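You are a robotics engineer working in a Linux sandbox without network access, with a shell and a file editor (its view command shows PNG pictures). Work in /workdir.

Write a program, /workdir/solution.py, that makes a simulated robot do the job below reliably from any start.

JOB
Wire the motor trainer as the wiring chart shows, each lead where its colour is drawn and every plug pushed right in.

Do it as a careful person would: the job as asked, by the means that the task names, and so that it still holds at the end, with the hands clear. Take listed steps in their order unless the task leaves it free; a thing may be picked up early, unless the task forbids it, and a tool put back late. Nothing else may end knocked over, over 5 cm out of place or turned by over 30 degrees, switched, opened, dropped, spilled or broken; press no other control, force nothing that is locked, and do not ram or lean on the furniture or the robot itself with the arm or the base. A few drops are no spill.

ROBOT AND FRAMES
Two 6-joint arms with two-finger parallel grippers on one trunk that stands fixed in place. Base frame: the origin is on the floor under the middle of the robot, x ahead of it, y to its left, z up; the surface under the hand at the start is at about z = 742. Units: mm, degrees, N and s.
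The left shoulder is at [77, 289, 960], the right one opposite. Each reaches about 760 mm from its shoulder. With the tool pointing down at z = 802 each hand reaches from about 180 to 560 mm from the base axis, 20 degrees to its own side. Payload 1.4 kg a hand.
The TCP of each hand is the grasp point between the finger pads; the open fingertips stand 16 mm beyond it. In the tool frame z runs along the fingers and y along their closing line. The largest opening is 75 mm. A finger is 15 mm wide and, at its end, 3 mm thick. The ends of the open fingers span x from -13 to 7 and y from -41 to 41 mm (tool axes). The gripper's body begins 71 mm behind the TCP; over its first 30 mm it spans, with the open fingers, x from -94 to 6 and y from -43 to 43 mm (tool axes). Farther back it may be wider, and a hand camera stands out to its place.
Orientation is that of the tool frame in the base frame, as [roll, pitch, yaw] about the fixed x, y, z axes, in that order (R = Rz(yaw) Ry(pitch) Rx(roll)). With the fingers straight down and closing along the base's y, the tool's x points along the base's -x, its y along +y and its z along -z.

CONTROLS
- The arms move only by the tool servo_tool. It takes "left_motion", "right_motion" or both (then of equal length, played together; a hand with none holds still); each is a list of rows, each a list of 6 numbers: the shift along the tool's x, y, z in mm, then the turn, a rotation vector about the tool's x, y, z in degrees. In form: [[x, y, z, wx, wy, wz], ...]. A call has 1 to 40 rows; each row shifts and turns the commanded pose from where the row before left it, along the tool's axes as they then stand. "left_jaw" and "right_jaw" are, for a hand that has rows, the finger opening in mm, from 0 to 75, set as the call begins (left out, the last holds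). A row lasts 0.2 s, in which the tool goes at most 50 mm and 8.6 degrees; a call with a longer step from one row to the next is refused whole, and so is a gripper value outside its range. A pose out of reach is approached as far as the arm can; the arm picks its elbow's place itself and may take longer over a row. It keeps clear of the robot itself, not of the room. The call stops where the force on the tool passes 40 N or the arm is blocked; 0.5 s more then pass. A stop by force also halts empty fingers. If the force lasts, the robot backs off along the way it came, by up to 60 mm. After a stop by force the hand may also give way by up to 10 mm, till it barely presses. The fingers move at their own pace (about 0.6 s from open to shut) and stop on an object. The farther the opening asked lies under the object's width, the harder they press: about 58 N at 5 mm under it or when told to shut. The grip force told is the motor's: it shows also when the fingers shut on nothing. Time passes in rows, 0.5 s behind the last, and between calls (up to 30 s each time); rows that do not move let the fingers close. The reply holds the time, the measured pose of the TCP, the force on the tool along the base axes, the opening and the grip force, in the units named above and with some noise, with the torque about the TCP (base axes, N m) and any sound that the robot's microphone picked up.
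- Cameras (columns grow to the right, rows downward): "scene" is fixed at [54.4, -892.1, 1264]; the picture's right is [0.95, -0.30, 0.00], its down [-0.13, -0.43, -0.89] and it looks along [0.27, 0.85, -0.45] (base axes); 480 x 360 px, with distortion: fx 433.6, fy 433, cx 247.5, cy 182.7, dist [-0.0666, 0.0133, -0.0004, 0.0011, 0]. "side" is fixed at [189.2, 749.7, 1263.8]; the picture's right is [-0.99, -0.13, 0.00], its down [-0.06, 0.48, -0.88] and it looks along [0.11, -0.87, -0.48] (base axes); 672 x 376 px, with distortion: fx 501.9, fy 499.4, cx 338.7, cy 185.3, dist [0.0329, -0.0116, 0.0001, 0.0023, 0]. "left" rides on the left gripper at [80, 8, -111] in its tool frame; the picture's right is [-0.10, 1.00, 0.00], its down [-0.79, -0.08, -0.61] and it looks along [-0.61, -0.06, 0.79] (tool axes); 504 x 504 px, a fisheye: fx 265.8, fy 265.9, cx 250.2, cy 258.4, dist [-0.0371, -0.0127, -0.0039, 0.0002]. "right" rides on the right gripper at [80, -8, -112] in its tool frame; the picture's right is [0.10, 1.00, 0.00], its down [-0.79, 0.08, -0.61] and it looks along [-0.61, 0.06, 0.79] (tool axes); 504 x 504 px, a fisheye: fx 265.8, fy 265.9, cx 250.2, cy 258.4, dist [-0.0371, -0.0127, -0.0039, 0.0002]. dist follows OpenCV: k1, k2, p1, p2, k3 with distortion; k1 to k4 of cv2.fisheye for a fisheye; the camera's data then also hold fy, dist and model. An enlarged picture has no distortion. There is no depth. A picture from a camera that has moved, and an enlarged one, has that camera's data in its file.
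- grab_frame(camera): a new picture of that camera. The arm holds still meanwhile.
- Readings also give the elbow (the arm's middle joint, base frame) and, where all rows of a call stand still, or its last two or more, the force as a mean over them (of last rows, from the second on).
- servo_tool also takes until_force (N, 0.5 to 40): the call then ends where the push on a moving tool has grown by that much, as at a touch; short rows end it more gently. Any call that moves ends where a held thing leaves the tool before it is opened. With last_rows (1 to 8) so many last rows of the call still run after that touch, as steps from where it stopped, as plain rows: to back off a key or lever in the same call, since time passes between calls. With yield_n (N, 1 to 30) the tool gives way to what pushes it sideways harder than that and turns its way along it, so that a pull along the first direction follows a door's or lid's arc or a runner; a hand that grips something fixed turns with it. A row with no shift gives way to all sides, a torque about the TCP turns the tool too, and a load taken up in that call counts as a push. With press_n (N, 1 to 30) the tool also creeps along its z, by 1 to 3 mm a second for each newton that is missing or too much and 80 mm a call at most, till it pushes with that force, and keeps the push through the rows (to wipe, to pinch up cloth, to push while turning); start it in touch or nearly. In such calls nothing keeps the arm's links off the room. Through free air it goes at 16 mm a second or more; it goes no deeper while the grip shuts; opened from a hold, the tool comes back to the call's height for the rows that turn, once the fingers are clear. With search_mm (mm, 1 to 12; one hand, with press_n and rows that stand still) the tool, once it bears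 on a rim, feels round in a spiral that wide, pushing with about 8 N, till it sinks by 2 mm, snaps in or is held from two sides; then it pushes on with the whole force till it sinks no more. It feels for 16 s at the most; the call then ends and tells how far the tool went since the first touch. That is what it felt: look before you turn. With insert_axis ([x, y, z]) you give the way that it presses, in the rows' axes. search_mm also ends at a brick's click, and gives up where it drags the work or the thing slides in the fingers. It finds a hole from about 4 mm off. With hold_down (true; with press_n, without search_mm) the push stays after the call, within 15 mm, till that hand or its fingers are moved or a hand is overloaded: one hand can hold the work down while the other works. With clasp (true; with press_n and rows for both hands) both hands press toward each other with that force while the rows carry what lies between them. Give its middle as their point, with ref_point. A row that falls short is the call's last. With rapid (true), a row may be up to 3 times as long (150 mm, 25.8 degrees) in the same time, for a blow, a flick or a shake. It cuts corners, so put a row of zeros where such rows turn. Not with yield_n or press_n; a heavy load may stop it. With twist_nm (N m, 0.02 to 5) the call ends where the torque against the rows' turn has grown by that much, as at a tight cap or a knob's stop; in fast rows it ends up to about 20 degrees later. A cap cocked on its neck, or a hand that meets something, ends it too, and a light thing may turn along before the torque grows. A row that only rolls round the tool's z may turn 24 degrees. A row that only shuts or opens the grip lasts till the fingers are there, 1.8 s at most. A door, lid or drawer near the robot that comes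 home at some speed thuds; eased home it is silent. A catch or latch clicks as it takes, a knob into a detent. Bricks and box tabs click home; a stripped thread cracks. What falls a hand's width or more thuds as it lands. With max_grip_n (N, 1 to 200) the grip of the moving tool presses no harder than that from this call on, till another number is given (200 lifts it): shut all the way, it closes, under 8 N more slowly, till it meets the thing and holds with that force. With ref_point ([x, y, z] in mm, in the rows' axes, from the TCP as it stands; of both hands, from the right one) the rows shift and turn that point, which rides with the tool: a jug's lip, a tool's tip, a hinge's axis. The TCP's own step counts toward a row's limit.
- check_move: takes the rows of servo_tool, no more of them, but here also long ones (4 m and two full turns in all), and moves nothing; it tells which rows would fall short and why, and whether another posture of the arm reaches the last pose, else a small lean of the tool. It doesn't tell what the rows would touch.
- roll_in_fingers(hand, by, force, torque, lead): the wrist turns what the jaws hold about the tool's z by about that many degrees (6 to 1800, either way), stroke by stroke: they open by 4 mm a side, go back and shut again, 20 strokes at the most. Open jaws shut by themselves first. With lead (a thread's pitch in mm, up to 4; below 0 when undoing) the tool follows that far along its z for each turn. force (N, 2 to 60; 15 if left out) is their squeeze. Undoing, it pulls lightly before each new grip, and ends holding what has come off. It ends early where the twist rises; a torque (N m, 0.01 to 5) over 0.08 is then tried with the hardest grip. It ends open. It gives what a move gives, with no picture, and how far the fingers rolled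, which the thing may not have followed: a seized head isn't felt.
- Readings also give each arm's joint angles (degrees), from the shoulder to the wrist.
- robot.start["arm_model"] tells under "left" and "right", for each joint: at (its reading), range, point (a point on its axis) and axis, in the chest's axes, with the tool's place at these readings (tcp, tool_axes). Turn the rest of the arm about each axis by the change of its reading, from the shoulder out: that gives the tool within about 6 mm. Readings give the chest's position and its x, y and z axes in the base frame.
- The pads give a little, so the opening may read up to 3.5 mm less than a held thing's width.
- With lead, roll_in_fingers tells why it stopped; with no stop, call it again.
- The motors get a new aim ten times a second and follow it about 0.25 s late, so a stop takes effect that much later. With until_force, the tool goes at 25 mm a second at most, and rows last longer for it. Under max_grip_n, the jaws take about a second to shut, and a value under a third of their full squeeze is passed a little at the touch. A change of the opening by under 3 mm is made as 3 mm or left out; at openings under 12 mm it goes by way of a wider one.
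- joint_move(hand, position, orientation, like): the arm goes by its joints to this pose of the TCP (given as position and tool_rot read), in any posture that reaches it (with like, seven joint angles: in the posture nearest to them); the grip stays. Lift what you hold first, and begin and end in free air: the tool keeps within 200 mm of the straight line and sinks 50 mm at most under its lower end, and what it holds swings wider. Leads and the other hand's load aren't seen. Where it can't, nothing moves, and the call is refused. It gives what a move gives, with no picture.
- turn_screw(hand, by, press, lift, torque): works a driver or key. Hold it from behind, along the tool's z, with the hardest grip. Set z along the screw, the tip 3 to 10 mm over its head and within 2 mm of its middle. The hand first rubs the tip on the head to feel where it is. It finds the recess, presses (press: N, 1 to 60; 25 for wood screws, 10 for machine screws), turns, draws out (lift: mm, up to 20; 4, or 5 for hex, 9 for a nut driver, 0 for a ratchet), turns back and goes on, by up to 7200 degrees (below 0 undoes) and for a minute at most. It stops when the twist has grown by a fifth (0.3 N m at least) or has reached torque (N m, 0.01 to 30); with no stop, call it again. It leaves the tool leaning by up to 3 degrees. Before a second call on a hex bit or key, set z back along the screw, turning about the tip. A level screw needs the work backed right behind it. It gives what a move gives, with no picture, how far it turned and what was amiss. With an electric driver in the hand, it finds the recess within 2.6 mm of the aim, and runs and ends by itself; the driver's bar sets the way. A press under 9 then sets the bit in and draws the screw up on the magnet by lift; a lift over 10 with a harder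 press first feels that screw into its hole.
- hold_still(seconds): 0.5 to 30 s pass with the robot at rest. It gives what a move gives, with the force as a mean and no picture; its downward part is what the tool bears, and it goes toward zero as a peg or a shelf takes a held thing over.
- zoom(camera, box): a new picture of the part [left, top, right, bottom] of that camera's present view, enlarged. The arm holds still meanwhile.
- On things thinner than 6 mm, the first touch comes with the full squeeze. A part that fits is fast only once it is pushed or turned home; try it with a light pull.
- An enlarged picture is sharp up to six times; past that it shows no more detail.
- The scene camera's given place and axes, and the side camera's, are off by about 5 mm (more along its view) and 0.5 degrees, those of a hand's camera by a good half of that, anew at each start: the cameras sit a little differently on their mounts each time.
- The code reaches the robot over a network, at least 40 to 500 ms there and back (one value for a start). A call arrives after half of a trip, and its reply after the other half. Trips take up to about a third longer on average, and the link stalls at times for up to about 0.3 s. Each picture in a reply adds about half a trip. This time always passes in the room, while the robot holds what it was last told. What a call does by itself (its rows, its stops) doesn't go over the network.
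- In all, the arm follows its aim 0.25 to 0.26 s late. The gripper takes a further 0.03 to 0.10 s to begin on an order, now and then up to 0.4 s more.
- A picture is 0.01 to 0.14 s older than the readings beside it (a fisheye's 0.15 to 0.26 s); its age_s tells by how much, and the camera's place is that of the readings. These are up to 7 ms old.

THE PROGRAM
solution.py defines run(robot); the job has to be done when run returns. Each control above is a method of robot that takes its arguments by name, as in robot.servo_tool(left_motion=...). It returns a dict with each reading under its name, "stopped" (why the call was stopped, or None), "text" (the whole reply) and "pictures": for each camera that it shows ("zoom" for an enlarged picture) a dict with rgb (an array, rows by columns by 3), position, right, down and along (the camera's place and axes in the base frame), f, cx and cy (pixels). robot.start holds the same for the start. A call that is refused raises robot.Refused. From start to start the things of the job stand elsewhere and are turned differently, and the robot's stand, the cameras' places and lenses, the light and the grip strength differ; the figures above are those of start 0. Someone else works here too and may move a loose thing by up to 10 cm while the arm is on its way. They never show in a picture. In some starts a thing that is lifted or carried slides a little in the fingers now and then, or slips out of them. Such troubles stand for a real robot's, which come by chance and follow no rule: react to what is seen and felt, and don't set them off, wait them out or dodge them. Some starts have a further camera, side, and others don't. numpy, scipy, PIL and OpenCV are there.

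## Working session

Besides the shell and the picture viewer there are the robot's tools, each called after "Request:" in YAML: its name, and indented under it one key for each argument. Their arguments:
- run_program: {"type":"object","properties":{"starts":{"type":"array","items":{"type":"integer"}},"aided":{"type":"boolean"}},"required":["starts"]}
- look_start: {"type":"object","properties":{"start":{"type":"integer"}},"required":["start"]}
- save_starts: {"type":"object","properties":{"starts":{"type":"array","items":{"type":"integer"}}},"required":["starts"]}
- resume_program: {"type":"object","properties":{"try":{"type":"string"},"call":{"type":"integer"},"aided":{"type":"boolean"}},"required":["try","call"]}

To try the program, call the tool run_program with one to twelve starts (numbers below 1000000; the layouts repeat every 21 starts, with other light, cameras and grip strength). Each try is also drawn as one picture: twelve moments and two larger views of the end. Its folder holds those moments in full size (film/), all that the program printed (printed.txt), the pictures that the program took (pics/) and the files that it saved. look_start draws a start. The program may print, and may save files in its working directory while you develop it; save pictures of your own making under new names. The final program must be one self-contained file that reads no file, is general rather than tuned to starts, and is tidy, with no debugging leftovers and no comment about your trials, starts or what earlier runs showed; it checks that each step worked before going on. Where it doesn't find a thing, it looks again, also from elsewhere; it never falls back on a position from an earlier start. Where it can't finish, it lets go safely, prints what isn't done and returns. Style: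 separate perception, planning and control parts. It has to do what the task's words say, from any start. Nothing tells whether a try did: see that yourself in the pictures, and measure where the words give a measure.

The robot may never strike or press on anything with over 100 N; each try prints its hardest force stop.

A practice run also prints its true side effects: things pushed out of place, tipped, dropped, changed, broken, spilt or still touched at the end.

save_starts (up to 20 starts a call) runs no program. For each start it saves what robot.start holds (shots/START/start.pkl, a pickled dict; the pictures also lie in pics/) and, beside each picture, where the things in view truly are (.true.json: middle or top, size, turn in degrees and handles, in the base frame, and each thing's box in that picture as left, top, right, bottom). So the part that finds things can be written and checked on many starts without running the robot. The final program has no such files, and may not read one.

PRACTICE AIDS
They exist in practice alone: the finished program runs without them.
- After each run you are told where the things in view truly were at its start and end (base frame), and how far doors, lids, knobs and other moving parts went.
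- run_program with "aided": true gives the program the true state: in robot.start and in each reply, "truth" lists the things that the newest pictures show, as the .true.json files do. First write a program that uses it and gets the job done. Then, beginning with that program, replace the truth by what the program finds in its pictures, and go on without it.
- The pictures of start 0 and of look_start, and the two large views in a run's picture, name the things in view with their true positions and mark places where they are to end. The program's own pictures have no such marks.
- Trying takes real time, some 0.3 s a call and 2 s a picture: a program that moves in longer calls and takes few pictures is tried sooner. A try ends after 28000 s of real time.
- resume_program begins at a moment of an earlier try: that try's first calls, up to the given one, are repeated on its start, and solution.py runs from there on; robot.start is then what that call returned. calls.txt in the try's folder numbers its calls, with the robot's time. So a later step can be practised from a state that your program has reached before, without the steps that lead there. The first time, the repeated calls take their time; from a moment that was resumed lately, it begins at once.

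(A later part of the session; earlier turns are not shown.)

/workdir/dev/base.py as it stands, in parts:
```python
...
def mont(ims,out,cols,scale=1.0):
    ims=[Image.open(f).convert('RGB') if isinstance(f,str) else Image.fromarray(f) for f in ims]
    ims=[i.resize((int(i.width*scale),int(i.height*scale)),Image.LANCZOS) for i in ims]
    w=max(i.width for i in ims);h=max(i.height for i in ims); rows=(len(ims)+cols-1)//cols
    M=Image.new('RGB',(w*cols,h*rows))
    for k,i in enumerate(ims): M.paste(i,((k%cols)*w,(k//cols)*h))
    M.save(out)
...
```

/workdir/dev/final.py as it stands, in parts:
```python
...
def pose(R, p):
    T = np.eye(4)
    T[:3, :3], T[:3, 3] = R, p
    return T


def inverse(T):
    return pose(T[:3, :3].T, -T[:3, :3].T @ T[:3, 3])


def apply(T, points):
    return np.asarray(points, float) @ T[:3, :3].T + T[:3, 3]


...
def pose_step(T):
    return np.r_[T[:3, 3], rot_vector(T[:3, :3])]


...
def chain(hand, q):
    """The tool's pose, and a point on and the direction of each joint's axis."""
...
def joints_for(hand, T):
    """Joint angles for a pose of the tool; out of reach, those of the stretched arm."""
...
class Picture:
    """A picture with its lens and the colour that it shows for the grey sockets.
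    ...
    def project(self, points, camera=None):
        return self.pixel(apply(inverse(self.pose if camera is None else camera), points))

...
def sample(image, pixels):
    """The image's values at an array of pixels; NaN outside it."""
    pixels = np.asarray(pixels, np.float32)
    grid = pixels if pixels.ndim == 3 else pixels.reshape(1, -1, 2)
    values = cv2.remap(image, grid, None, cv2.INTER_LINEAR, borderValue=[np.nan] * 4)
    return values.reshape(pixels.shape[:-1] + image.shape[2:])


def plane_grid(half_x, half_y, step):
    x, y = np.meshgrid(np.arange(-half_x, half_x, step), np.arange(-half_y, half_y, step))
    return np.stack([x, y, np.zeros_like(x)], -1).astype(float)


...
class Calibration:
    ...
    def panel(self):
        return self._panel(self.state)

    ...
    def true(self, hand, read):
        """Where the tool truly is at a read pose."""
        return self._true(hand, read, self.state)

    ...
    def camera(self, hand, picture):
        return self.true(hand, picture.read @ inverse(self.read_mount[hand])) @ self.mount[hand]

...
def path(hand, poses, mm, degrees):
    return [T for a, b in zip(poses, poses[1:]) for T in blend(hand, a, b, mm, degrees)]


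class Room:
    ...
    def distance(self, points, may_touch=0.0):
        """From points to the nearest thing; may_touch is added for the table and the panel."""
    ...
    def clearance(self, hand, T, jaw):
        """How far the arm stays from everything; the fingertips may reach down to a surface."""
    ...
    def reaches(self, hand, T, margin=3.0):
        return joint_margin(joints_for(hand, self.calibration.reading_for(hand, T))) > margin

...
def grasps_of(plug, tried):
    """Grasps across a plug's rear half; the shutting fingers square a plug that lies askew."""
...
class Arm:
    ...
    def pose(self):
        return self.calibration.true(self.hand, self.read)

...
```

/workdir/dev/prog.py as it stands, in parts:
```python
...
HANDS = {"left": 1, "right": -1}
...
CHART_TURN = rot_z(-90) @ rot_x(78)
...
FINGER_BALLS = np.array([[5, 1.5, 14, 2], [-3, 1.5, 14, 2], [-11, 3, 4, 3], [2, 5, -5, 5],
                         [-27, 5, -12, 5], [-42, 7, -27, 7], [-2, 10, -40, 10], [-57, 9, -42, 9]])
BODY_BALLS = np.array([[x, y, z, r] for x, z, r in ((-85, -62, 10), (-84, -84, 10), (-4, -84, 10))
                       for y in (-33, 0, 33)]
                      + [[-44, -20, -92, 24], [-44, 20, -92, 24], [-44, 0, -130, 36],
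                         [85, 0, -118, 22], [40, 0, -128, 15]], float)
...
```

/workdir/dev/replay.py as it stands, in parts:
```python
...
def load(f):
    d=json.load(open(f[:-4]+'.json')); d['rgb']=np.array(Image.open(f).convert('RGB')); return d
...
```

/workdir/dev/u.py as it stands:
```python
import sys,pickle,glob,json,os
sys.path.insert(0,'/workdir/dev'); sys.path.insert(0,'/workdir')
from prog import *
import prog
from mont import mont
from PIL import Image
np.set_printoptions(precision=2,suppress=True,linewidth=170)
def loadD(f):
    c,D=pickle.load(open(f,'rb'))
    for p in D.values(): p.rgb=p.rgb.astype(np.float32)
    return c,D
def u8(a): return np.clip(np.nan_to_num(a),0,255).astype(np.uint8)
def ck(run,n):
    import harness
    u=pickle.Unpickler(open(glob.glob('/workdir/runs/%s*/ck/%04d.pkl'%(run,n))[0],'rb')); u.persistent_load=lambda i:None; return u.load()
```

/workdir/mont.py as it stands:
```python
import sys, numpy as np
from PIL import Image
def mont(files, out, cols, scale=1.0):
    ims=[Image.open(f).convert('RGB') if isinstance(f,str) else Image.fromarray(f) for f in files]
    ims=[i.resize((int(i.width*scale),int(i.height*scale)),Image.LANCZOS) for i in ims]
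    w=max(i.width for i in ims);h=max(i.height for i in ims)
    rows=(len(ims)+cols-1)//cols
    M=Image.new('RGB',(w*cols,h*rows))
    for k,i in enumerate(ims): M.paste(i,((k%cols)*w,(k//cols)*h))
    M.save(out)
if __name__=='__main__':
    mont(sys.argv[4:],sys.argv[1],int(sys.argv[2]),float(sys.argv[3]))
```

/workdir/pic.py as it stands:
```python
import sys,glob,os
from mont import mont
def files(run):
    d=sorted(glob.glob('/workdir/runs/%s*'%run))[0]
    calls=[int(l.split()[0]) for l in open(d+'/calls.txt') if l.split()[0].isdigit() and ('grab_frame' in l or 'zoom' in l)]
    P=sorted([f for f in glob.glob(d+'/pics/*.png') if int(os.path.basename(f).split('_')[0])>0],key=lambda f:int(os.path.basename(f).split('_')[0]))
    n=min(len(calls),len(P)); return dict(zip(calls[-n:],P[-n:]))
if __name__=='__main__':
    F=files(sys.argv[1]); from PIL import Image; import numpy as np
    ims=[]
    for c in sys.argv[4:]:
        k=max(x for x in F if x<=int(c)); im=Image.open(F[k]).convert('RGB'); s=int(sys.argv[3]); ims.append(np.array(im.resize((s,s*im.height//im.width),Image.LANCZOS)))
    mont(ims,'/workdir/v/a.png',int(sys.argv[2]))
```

View /workdir/v/a.png

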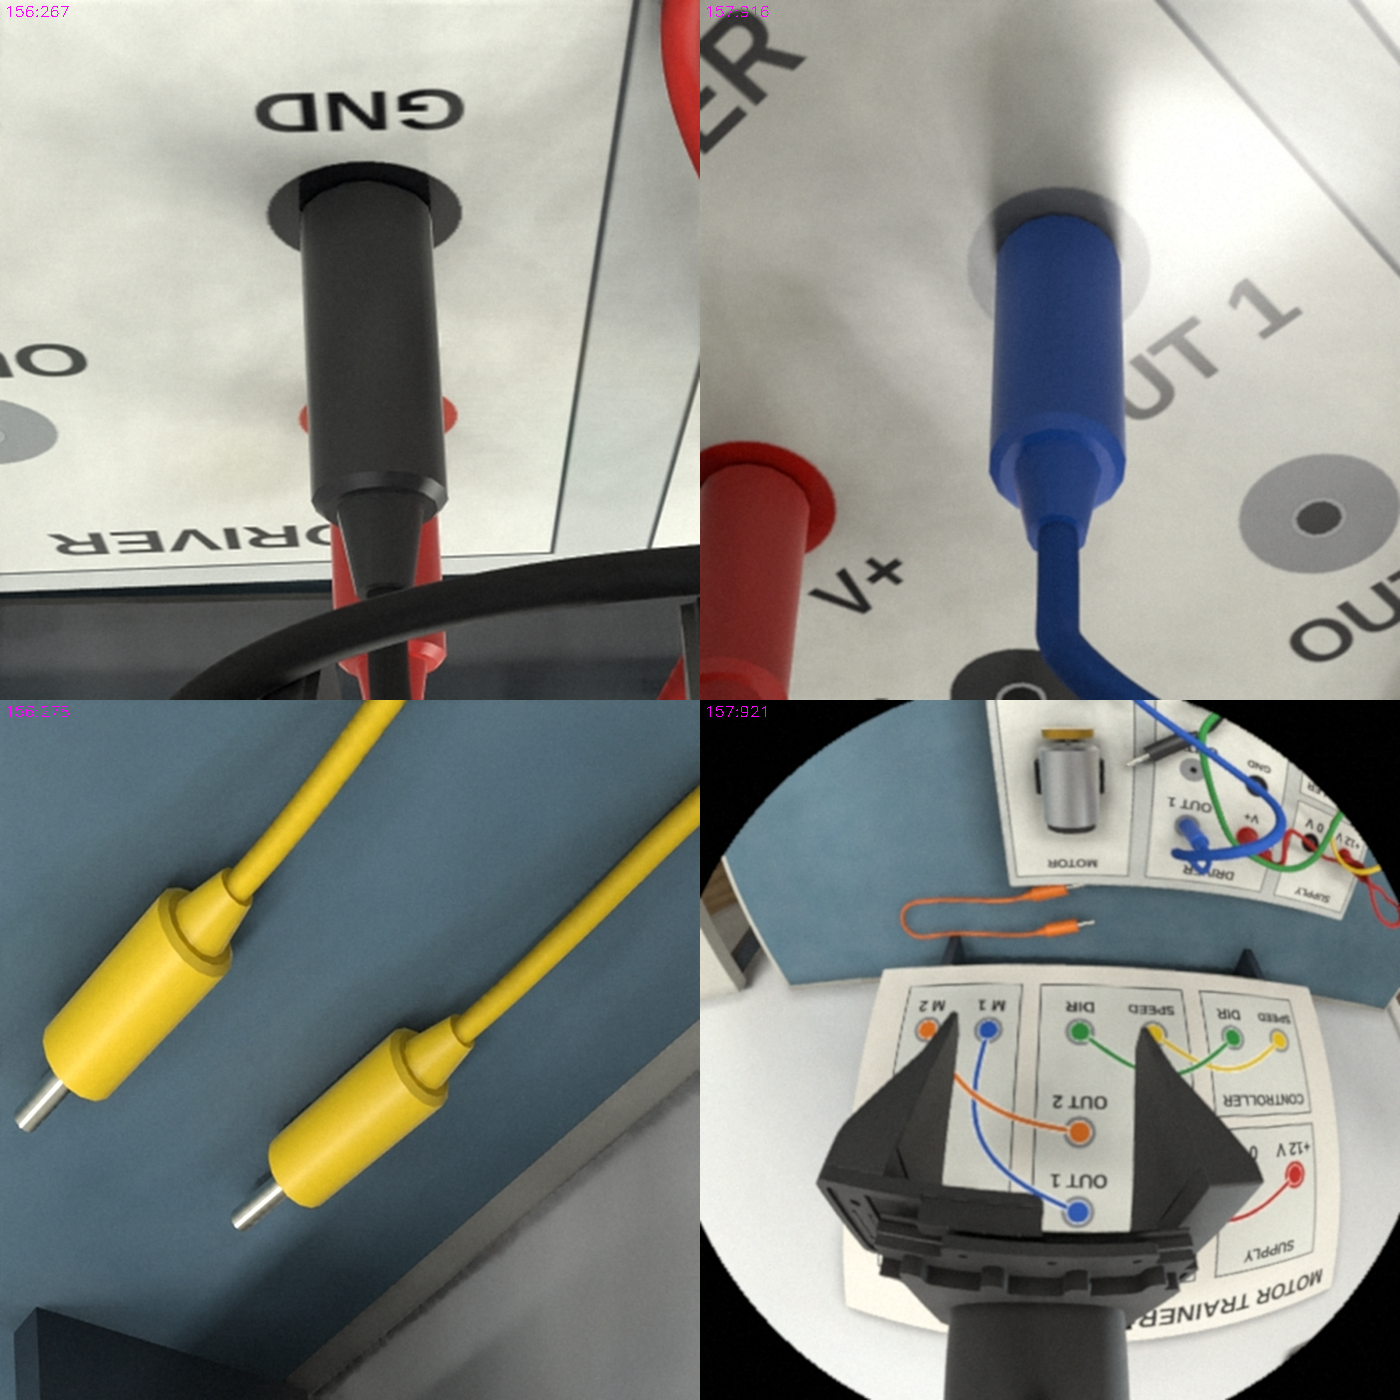

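```bash
cd /workdir && cat > dev/t71.py <<'E'
from u import *
def parts(room,hand,T,jaw):
    _, joints, axes = chain(hand, joints_for(hand, T))
    finger = FINGER_BALLS + [0, jaw / 2, 0, 0]
    balls = np.vstack([finger, finger * [1, -1, 1, 1], BODY_BALLS])
    points = np.vstack([apply(T, balls[:, :3]), joints[3], joints[4], joints[2:4].mean(0), joints[4] + 65 * HANDS[hand] * axes[4]])
    radii = np.r_[balls[:, 3], 45, 42, 40, 42]
    may = np.where(np.arange(len(points)) < 2 * len(finger), 12.0, 0.0)
    d=room.distance(points,may)-radii; k=np.argsort(d)[:4]
    return [(round(float(d[i]),1),(balls[i].round().tolist() if i<len(balls) else 'arm%d'%(i-len(balls))),apply(inverse(room.chart),points[i]).round().tolist(),round(float(points[i][2]))) for i in k]
for run,n,colour,hand in (('038_start156',270,'yellow','left'),('038_start157',919,'orange','right')):
    job=ck(run,n); room=job.room; plug=job.last_seen[colour][0]
    res=[]
    for g in grasps_of(plug,[]):
        if g.cost<25:
            c=min(room.clearance(hand,T,g.jaw) for T in (g.pose,g.hover))
            if c>-2 and all(room.reaches(hand,T,0) for T in (g.pose,g.hover)): res.append((c,g))
    res.sort(key=lambda r:-r[0])
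    print(run,[ (round(c,1),round(g.cost,1),round(g.swing)) for c,g in res[:6]]); 
    for c,g in res[:1]+sorted(res,key=lambda r:r[1].cost)[:1]:
        for T in (g.pose,g.hover): print('  ',parts(room,hand,T,g.jaw))
print(room.chart)
E
cd dev && python3 t71.py; cd ..; for d in runs/036_start*; do grep -B6 -E "== draw" $d/log.txt | grep -E "SETB|== draw|fits" | sed -E 's/array//g; s/\{.*//; s/  */ /g' | cut -c1-120 | sed "s/^/${d: -3} /"; done | head -50
```

```text
038_start156 [(-0.7, 7.0, 90), (-0.7, 9.8, 92), (-0.8, 7.8, 84), (-0.9, 10.6, 86), (-1.0, 8.6, 78), (-1.0, 11.4, 80)]
   [(-0.6, [5.0, -20.0, 14.0, 2.0], [-223.0, -170.0, -9.0], 757), (0.9, [2.0, -23.0, -5.0, 5.0], [-228.0, -152.0, -3.0], 776), (2.4, [-2.0, -28.0, -40.0, 10.0], [-234.0, -119.0, 9.0], 810), (5.3, 'arm3', [-257.0, 5.0, 41.0], 938)]
   [(-0.7, [5.0, -20.0, 14.0, 2.0], [-223.0, -136.0, -2.0], 792), (0.9, [2.0, -23.0, -5.0, 5.0], [-228.0, -117.0, 4.0], 811), (3.7, [-2.0, -28.0, -40.0, 10.0], [-234.0, -85.0, 16.0], 845), (7.1, [-3.0, -20.0, 14.0, 2.0], [-231.0, -137.0, -0.0], 791)]
   [(-0.6, [5.0, -20.0, 14.0, 2.0], [-223.0, -170.0, -9.0], 757), (0.9, [2.0, -23.0, -5.0, 5.0], [-228.0, -152.0, -3.0], 776), (2.4, [-2.0, -28.0, -40.0, 10.0], [-234.0, -119.0, 9.0], 810), (5.3, 'arm3', [-257.0, 5.0, 41.0], 938)]
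   [(-0.7, [5.0, -20.0, 14.0, 2.0], [-223.0, -136.0, -2.0], 792), (0.9, [2.0, -23.0, -5.0, 5.0], [-228.0, -117.0, 4.0], 811), (3.7, [-2.0, -28.0, -40.0, 10.0], [-234.0, -85.0, 16.0], 845), (7.1, [-3.0, -20.0, 14.0, 2.0], [-231.0, -137.0, -0.0], 791)]
038_start157 [(3.3, 8.0, 95), (2.6, 8.5, 91), (2.4, 8.3, 98), (2.0, 10.5, 88), (1.8, 6.6, -80), (1.8, 6.6, -86)]
   [(3.3, [-3.0, 12.0, 14.0, 2.0], [66.0, -176.0, 15.0], 758), (3.9, [-85.0, 33.0, -62.0, 10.0], [139.0, -89.0, 24.0], 844), (5.0, [5.0, 12.0, 14.0, 2.0], [58.0, -177.0, 17.0], 757), (5.0, [-11.0, 14.0, 4.0, 3.0], [73.0, -165.0, 18.0], 768)]
   [(10.9, [-3.0, 12.0, 14.0, 2.0], [65.0, -142.0, 23.0], 793), (11.5, [-85.0, 33.0, -62.0, 10.0], [139.0, -55.0, 31.0], 879), (12.6, [5.0, 12.0, 14.0, 2.0], [58.0, -143.0, 25.0], 792), (12.6, [-11.0, 14.0, 4.0, 3.0], [73.0, -131.0, 26.0], 803)]
   [(-0.8, [-85.0, 33.0, -62.0, 10.0], [128.0, -82.0, 19.0], 849), (-0.3, [-3.0, 16.0, 14.0, 2.0], [65.0, -176.0, 12.0], 757), (0.9, [-11.0, 17.0, 4.0, 3.0], [71.0, -165.0, 14.0], 768), (1.1, [5.0, 16.0, 14.0, 2.0], [57.0, -178.0, 13.0], 755)]
   [(6.8, [-85.0, 33.0, -62.0, 10.0], [127.0, -48.0, 27.0], 884), (7.3, [-3.0, 16.0, 14.0, 2.0], [65.0, -142.0, 19.0], 792), (8.5, [-11.0, 17.0, 4.0, 3.0], [70.0, -131.0, 21.0], 803), (8.7, [5.0, 16.0, 14.0, 2.0], [57.0, -144.0, 21.0], 790)]
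[[  0.    0.2  -1.  539.7]
 [ -1.   -0.   -0.   -4.2]
 [ -0.    1.    0.2 926.3]
 [  0.    0.    0.    1. ]]
127  97 fits red [(([221., 94., 752.]), 165, 15, 0.68)]
127  97 SETBACK the red plug can't be reached
127  97 == draw red t=191 
127  289 == draw black t=557 
131  440 SETBACK the plug isn't between the fingers
131  442 == draw green t=756 
131  546 == draw green t=962 
134  351 fits green [(([ 313., -238., 752.]), -155, 15, 0.92)]
134  351 SETBACK the green plug can't be reached
134  351 == draw green t=601 
137  135 fits red []
137  136 SETBACK the arm met something on its way
137  136 == draw red t=275 
138  389 fits green [(([ 216., -205., 756.]), -167, 23, 0.84)]
138  389 SETBACK the green plug can't be reached
138  389 == draw green t=599 
138  561 SETBACK the plug isn't between the fingers
138  563 == draw blue t=911 
139  532 fits blue [(([ 462., -196., 749.]), 7, 2, 0.82)]
139  532 SETBACK the blue plug can't be reached
139  532 == draw blue t=956 
```

```bash
cd /workdir && sed -n 1,40p src/c_chart.py; python3 - <<'E'
import json,glob
f=glob.glob('/workdir/shots/9/pics/*scene*.true.json')+glob.glob('/workdir/shots/9/*scene*.true.json')
d=json.load(open(f[0])); t=d['things'] if isinstance(d,dict) else d
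for x in t:
    if 'plug' not in x.get('name',''): print({k:v for k,v in x.items() if k!='box'})
E
ls shots/9/pics
```

```text
# ---------------------------------------------------------------------------------------------
# Perception: the camera's mount
# ---------------------------------------------------------------------------------------------

OPEN_FINGERTIPS = np.array([[6.5, 39.0, 15.0], [6.5, -39.0, 15.0]])


def measure_mount(pictures, mount):
    """The camera's place on the hand, from the open fingertips in several of its pictures.

    The fingers are what stays dark in all of them.
    """
    lens, half, zoom = pictures[0], 22, 4
    brightest = np.max([picture.grey for picture in pictures], 0)
    tips = []
    for expected in lens.project(OPEN_FINGERTIPS, mount):
        patch = sample(brightest, plane_grid(half, half, 1 / zoom)[..., :2] + expected)
        dark = np.uint8(patch < np.percentile(patch, [3, 60]).mean())
        _, labels, stats, _ = cv2.connectedComponentsWithStats(dark)
        if len(stats) < 2:
            return mount
        rows, columns = np.nonzero(labels == 1 + stats[1:, cv2.CC_STAT_AREA].argmax())
        top = rows < rows.min() + 2 * zoom
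        tips.append(expected - half + np.array([columns[top].mean(), rows.min()]) / zoom)
    fit = least_squares(lambda x: (lens.project(OPEN_FINGERTIPS, shifted(mount, x)) - tips).ravel(),
                        np.zeros(3))
    note("mount", fit.x, fit.fun)  #dev
    return shifted(mount, fit.x) if norm(fit.x) < 14 and norm(fit.fun) < 3 else mount


# ---------------------------------------------------------------------------------------------
# Perception: colours and the chart
# ---------------------------------------------------------------------------------------------

CHART_INKS = {"red": (0.81, 0.24, 0.23), "black": (0.23, 0.23, 0.24), "yellow": (0.97, 0.86, 0.22),
              "green": (0.26, 0.64, 0.33), "blue": (0.25, 0.43, 0.85), "orange": (0.97, 0.54, 0.22)}
CHART_SCALE = 1.27
CHART_TURN = rot_z(-90) @ rot_x(78)
{'name': 'red patch lead', 'centre': [462.0, 220.0, 745.0], 'corners': [[431.0, 154.0, 748.0], [472.0, 147.0, 748.0], [488.0, 272.0, 744.0], [458.0, 279.0, 744.0]], 'top_z': 748.0}
{'name': 'black patch lead', 'centre': [541.0, 231.0, 745.0], 'corners': [[512.0, 165.0, 748.0], [553.0, 159.0, 748.0], [562.0, 281.0, 744.0], [533.0, 288.0, 744.0]], 'top_z': 748.0}
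{'name': 'yellow patch lead', 'centre': [684.0, 214.0, 745.0], 'corners': [[655.0, 147.0, 748.0], [697.0, 143.0, 748.0], [705.0, 267.0, 744.0], [676.0, 273.0, 744.0]], 'top_z': 748.0}
{'name': 'green patch lead', 'centre': [459.0, -378.0, 745.0], 'corners': [[408.0, -325.0, 748.0], [469.0, -432.0, 744.0], [499.0, -421.0, 744.0], [446.0, -307.0, 748.0]], 'top_z': 748.0}
{'name': 'blue patch lead', 'centre': [540.0, -423.0, 746.0], 'corners': [[518.0, -353.0, 748.0], [527.0, -480.0, 745.0], [556.0, -479.0, 748.0], [561.0, -354.0, 748.0]], 'top_z': 749.0}
{'name': 'orange patch lead', 'centre': [580.0, -384.0, 745.0], 'corners': [[538.0, -418.0, 744.0], [565.0, -438.0, 744.0], [634.0, -335.0, 748.0], [598.0, -314.0, 748.0]], 'top_z': 748.0}
000_left.json
000_left.png
000_left.true.json
000_right.json
000_right.png
000_right.true.json
000_scene.json
000_scene.png
000_scene.true.json
000_side.json
000_side.png
000_side.true.json
```

```bash
cd /workdir && sed -n 40,65p src/c_chart.py; cat > dev/t72.py <<'E'
from u import *
from pic import files
ims=[]
for run,n,calls in (('038_start156',270,(20,24,268,272)),('038_start157',919,(916,921,925))):
    job=ck(run,n); room=job.room; F=files(run)
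    ks=[k for k in sorted(F) if 'zoom' not in F[k]]
    for c in calls:
        k=max(x for x in ks if x<=c+1); print(run,k,F[k])
        ims.append(np.array(Image.open(F[k]).convert('RGB').resize((504,504))))
mont(ims,'/workdir/v/a.png',4)
E
cd dev && python3 t72.py
```

```text
CHART_TURN = rot_z(-90) @ rot_x(78)


def read_chart(picture, guess):
    """Gives each colour's two sockets and the chart's pose, or None if the reading is doubtful.

    The chart is drawn like the panel, with a coloured dot on each socket.
    """
    half, step = np.array([360, 260]), 2.0
    flat = np.nan_to_num(sample(picture.rgb, picture.project(apply(guess, plane_grid(*half, step)))))
    paper = cv2.morphologyEx(flat, cv2.MORPH_CLOSE, cv2.getStructuringElement(cv2.MORPH_ELLIPSE, (21, 21)))
    ink = cv2.GaussianBlur(flat / (paper + 5), (0, 0), 1.2)
    lit = np.clip(paper.min(-1) / np.percentile(paper.min(-1), 90), 0, 1) ** 2
    dots = find_dots(np.clip(1 - ink.min(-1), 0, 0.5) * lit, step, SOCKETS[:, :2], 12,
                     np.arange(1.05, 1.7, 0.06), range(-12, 13, 4))
    inks = np.repeat(list(CHART_INKS.values()), 2, 0)
    unlike = norm(sample(ink, dots)[:, None] - inks)
    sockets, matches = linear_sum_assignment(np.nan_to_num(unlike, nan=9))
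    seen = picture.project(apply(guess, np.c_[dots * step - half, np.zeros(len(dots))]))
    fit = least_squares(lambda x: np.r_[(picture.project(apply(guess @ step_pose(x), CHART_SCALE * SOCKETS))
                                         - seen).ravel(), x[3:] / 2], np.zeros(6))
    note("chart", unlike[sockets, matches].max(), np.abs(fit.fun[:-3]).max(), fit.x)  #dev
    if not unlike[sockets, matches].max() < 0.3 or np.abs(fit.fun[:-3]).max() > 6:
        return None
    wiring = {colour: [int(s) for s in sockets[matches // 2 == i]] for i, colour in enumerate(CHART_INKS)}
    return wiring, guess @ step_pose(fit.x)
038_start156 21 /workdir/runs/038_start156/pics/026_right.png
038_start156 25 /workdir/runs/038_start156/pics/032_right.png
038_start156 268 /workdir/runs/038_start156/pics/306_left.png
038_start156 272 /workdir/runs/038_start156/pics/311_left.png
038_start157 917 /workdir/runs/038_start157/pics/981_right.png
038_start157 921 /workdir/runs/038_start157/pics/985_right.png
038_start157 925 /workdir/runs/038_start157/pics/989_right.png
```

View /workdir/v/a.png

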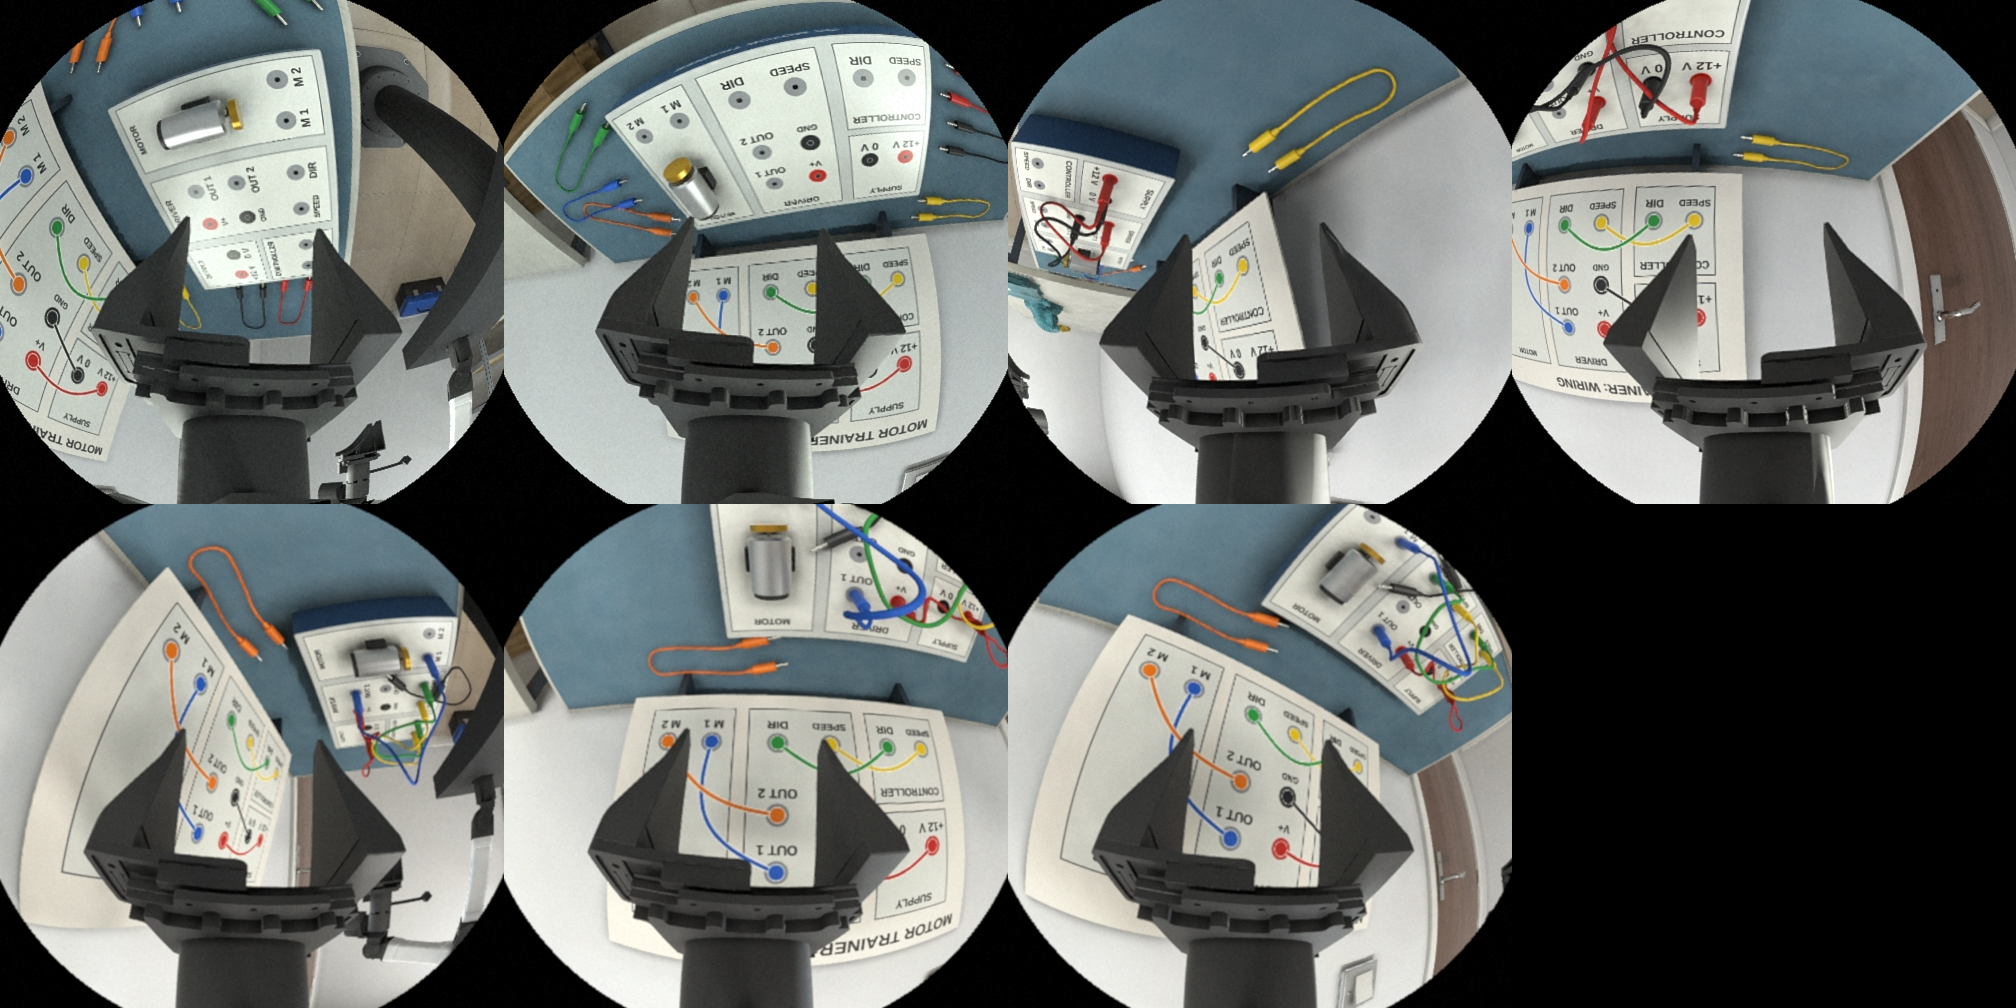

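```bash
cd /workdir && cat > dev/t73.py <<'E'
from u import *
ims=[]
for run,n,f,hand in (('038_start157',923,'985_right','right'),('038_start156',274,'311_left','left'),('038_start157',919,'981_right','right'),('038_start156',270,'306_left','left')):
    job=ck(run,n); room=job.room
    d=json.load(open(f'/workdir/runs/{run}/pics/{f}.json')); d['rgb']=np.array(Image.open(f'/workdir/runs/{run}/pics/{f}.png').convert('RGB'))
    p=Picture(d); p.pose=job.calibration.camera(hand,p)
    g=plane_grid(280,230,0.8)
    im=u8(sample(p.rgb,p.project(apply(room.chart,g)))).copy()
    def px(x,y): return (int((x+280)/0.8),int((y+230)/0.8))
    cv2.rectangle(im,px(-222,-190),px(222,165),(255,0,255),1)
    for y in range(-200,201,50): cv2.line(im,px(-280,y),px(-265,y),(255,0,0),1); cv2.putText(im,str(y),px(-262,y+3),0,0.4,(255,0,0),1)
    for x in range(-250,251,50): cv2.line(im,px(x,-230),px(x,-215),(255,0,0),1); cv2.putText(im,str(x),px(x-8,-205),0,0.4,(255,0,0),1)
    ims.append(im)
mont(ims,'/workdir/v/a.png',2)
E
cd dev && python3 t73.py
```

```text
(no output)
```

View /workdir/v/a.png

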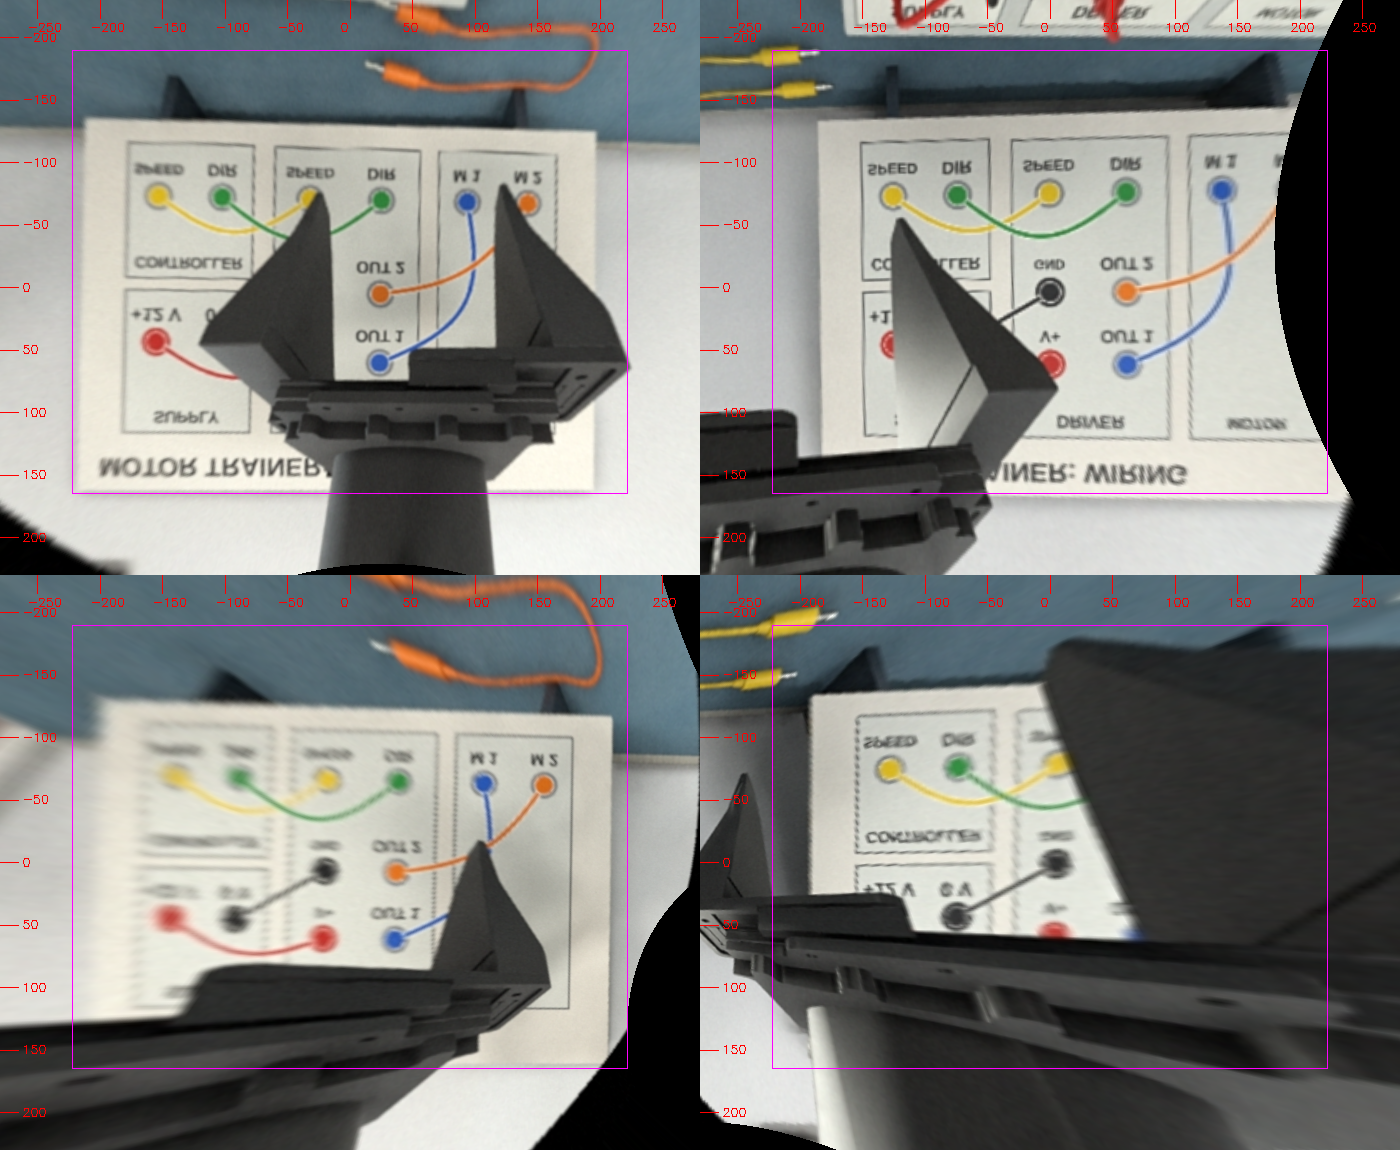

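```bash
cd /workdir && cat > dev/t74.py <<'E'
from u import *
import harness,collections
R=collections.defaultdict(list)
for d in sorted(glob.glob('/workdir/runs/03[0-8]_start*')):
    fs=sorted(glob.glob(d+'/ck/*.pkl'))
    if not fs or int(os.path.basename(fs[0])[:4])>60: continue
    try:
        u=pickle.Unpickler(open(fs[0],'rb')); u.persistent_load=lambda i:None; job=u.load()
    except Exception as e: continue
    s=int(d.split('start')[1].split('_')[0]); c=job.room.chart
    if c is None: continue
    R[s%21].append((s,c[:3,3].round().tolist(),job.calibration.panel[:2,3].round().tolist(),pose_step(inverse(pose(CHART_TURN,c[:3,3]))@c)[3:].round(0).tolist()))
for k in sorted(R): print(k,[(s,*map(int,c),'p',*map(int,p)) for s,c,p,r in R[k]][:4])
E
cd dev && python3 t74.py; grep -h " chart " ../runs/038_start15[67]/log.txt; grep -B3 " chart " ../runs/038_start156/log.txt | cut -c1-150
```

```text
0 [(126, 542, -107, 927, 'p', 395, -65), (147, 542, -103, 926, 'p', 392, -65)]
1 [(127, 501, -111, 927, 'p', 331, -87), (148, 501, -109, 927, 'p', 334, -83)]
2 [(107, 600, -3, 927, 'p', 451, 15), (149, 600, -7, 926, 'p', 451, 15)]
3 [(108, 598, -57, 926, 'p', 415, -20), (150, 599, -58, 928, 'p', 416, -20)]
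4 [(130, 591, -119, 927, 'p', 427, -88), (151, 584, -119, 926, 'p', 421, -88)]
5 [(131, 706, -46, 926, 'p', 514, -27), (152, 695, -63, 926, 'p', 516, -26)]
6 [(111, 596, -6, 926, 'p', 428, 19), (153, 599, -7, 927, 'p', 429, 16)]
7 [(133, 549, -7, 927, 'p', 364, 21), (154, 552, -8, 927, 'p', 366, 20)]
8 [(134, 487, -110, 927, 'p', 340, -68), (155, 486, -111, 927, 'p', 340, -67)]
9 [(114, 692, -119, 927, 'p', 492, -86), (135, 707, -105, 925, 'p', 492, -88), (156, 703, -97, 926, 'p', 488, -86)]
10 [(136, 542, -2, 927, 'p', 337, 30), (157, 540, -4, 926, 'p', 339, 32)]
11 [(116, 670, -25, 927, 'p', 504, 1), (137, 640, -83, 926, 'p', 506, -11), (158, 670, -22, 927, 'p', 505, 4)]
12 [(138, 476, -79, 927, 'p', 307, -37)]
13 [(139, 610, -61, 927, 'p', 435, -35)]
14 [(119, 557, 61, 926, 'p', 382, 75)]
15 [(120, 556, -49, 927, 'p', 394, -28)]
16 [(121, 601, -57, 926, 'p', 457, -24)]
17 [(122, 589, 4, 927, 'p', 450, 27)]
18 [(123, 664, 9, 927, 'p', 515, 8), (144, 661, 5, 927, 'p', 514, 9)]
19 [(124, 493, -114, 926, 'p', 353, -75)]
20 [(125, 603, -109, 927, 'p', 432, -96)]
  14 chart 0.03 0.79 [  0.7   6.8 -38.3   0.8   1.8   0.5]
  14 chart 0.07 0.8 [ 11.4   8.7 -44.2  -0.5   0.3  -0.2]
  14   fix left [-0.3  0.7 -1.8  0.1  0.2 -0.4] [1.  1.2 1.2 0.2 0.3 0.2]
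  14      chi 6.46 [498.6 -76.8   4.8]
  14   grey 8 [128.8 130.8 128.7]
  14 chart 0.03 0.79 [  0.7   6.8 -38.3   0.8   1.8   0.5]
```

```bash
cd /workdir && grep -n "class Calibration" src/b_panel.py && sed -n '/^class Calibration/,$p' src/b_panel.py
```

```text
207:class Calibration:
class Calibration:
    """Estimates where the panel lies and how the hands truly stand, from views of the panel.

    Each arm has offsets of its joints, a sag of four joints under its weight, and offsets of
    its tool and its shoulder. A Kalman filter follows these and the panel's place and turn.
    """

    ARM_MEAN = np.r_[np.zeros(6), 0.07, 0.02, 0.45, 0.8, np.zeros(12)]
    ARM_SPREAD = np.r_[[2] * 6, 0.04, 0.06, 0.2, 0.35, [4] * 3, [0.7] * 3, [4] * 3, [0.7] * 3]
    LINK_WEIGHTS = np.array([1.3, 1.0, 0.7, 0.9]) * 9.81e-3
    PANEL_SHIFT = np.array([60.0, 60.0, 15.0])  # how far the loose trainer may be moved
    MODEL_NOISE = np.diag([0.7] * 3 + [0.15] * 3) ** 2

    def __init__(self, start):
        self.read_mount = {hand: inverse(read_pose(start, hand)) @ Picture(start["pictures"][hand]).read
                           for hand in HANDS}
        self.mount = dict(self.read_mount)
        self.state = np.r_[self.ARM_MEAN, self.ARM_MEAN, 420.0, 0.0, 0.0]
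        self.covariance = np.diag(np.r_[self.ARM_SPREAD, self.ARM_SPREAD, 200, 200, 20] ** 2)

    @staticmethod
    def _panel(state):
        return pose(rot_z(state[-1] - 90), [state[-3], state[-2], PANEL_Z])

    @property
    def panel(self):
        return self._panel(self.state)

    def _true(self, hand, read, state):
        size = len(self.ARM_MEAN)
        errors = state[:size] if hand == "left" else state[size:2 * size]
        q = joints_for(hand, read)
        tool, points, axes = chain(hand, q)
        middles = np.array([points[1:3].mean(0), points[2:4].mean(0), points[4],
                            points[4] + 70 * tool[:3, 2]])
        bend = errors[:6].copy()
        for j in range(1, 5):
            lever = self.LINK_WEIGHTS[j - 1:] @ (middles[j - 1:] - points[j])
            bend[j] += errors[5 + j] * (lever[0] * axes[j, 1] - lever[1] * axes[j, 0])
        base = pose(np.eye(3), points[0])
        return (base @ step_pose(errors[16:]) @ inverse(base) @ forward(hand, q + bend)
                @ inverse(tool) @ read @ step_pose(errors[10:16]))

    def true(self, hand, read):
        """Where the tool truly is at a read pose."""
        return self._true(hand, read, self.state)

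    def reading_for(self, hand, true):
        """What has to be read for the tool to be at a true pose."""
        read = true
        for _ in range(4):
            read = read @ inverse(self.true(hand, read)) @ true
        return read

    def move_mount(self, hand, mount):
        """Adopts a camera's measured place on its hand; the tool's offset moves the other way."""
        first = 10 if hand == "left" else 10 + len(self.ARM_MEAN)
        self.state[first:first + 3] -= mount[:3, 3] - self.mount[hand][:3, 3]
        self.mount[hand] = mount

    def camera(self, hand, picture):
        return self.true(hand, picture.read @ inverse(self.read_mount[hand])) @ self.mount[hand]

    def update(self, hand, picture, over_panel, spread):
        """Takes in a camera's pose over the panel, unless not even a moved trainer explains it."""
        read = picture.read @ inverse(self.read_mount[hand])
        mount = self.mount[hand]
        seen = over_panel @ inverse(mount)
        R = mount[:3, :3]
        carry = np.block([[R, np.radians(np.cross(mount[:3, 3], R.T).T)], [np.zeros((3, 3)), R]])
        noise = self.MODEL_NOISE + carry @ spread @ carry.T

        def miss(state):
            return pose_step(inverse(self._panel(state) @ seen) @ self._true(hand, read, state))

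        def corrected(covariance):
            state = self.state
            for _ in range(3):
                now = miss(state)
                H = np.array([miss(state + d) - now for d in np.eye(len(state)) * 0.01]).T / 0.01
                surprise = -now - H @ (self.state - state)
                weight = np.linalg.inv(H @ covariance @ H.T + noise)
                gain = covariance @ H.T @ weight
                state = self.state + gain @ surprise
            return surprise @ weight @ surprise, state, covariance - gain @ H @ covariance

        note("  fix", hand, miss(self.state), np.sqrt(np.diag(noise)))  #dev
        doubt, state, covariance = corrected(self.covariance)
        note("     chi", doubt, state[-3:])  #dev
        if doubt > 40:
            if_moved = corrected(self.covariance + np.diag(np.r_[np.zeros(len(state) - 3), self.PANEL_SHIFT] ** 2))
            if if_moved[0] < doubt / 4:
                doubt, state, covariance = if_moved
                note("MOVED", state[-3:] - self.state[-3:], round(doubt))  #dev
        if doubt < 150:
            self.state, self.covariance = state, covariance
        return doubt < 150
```

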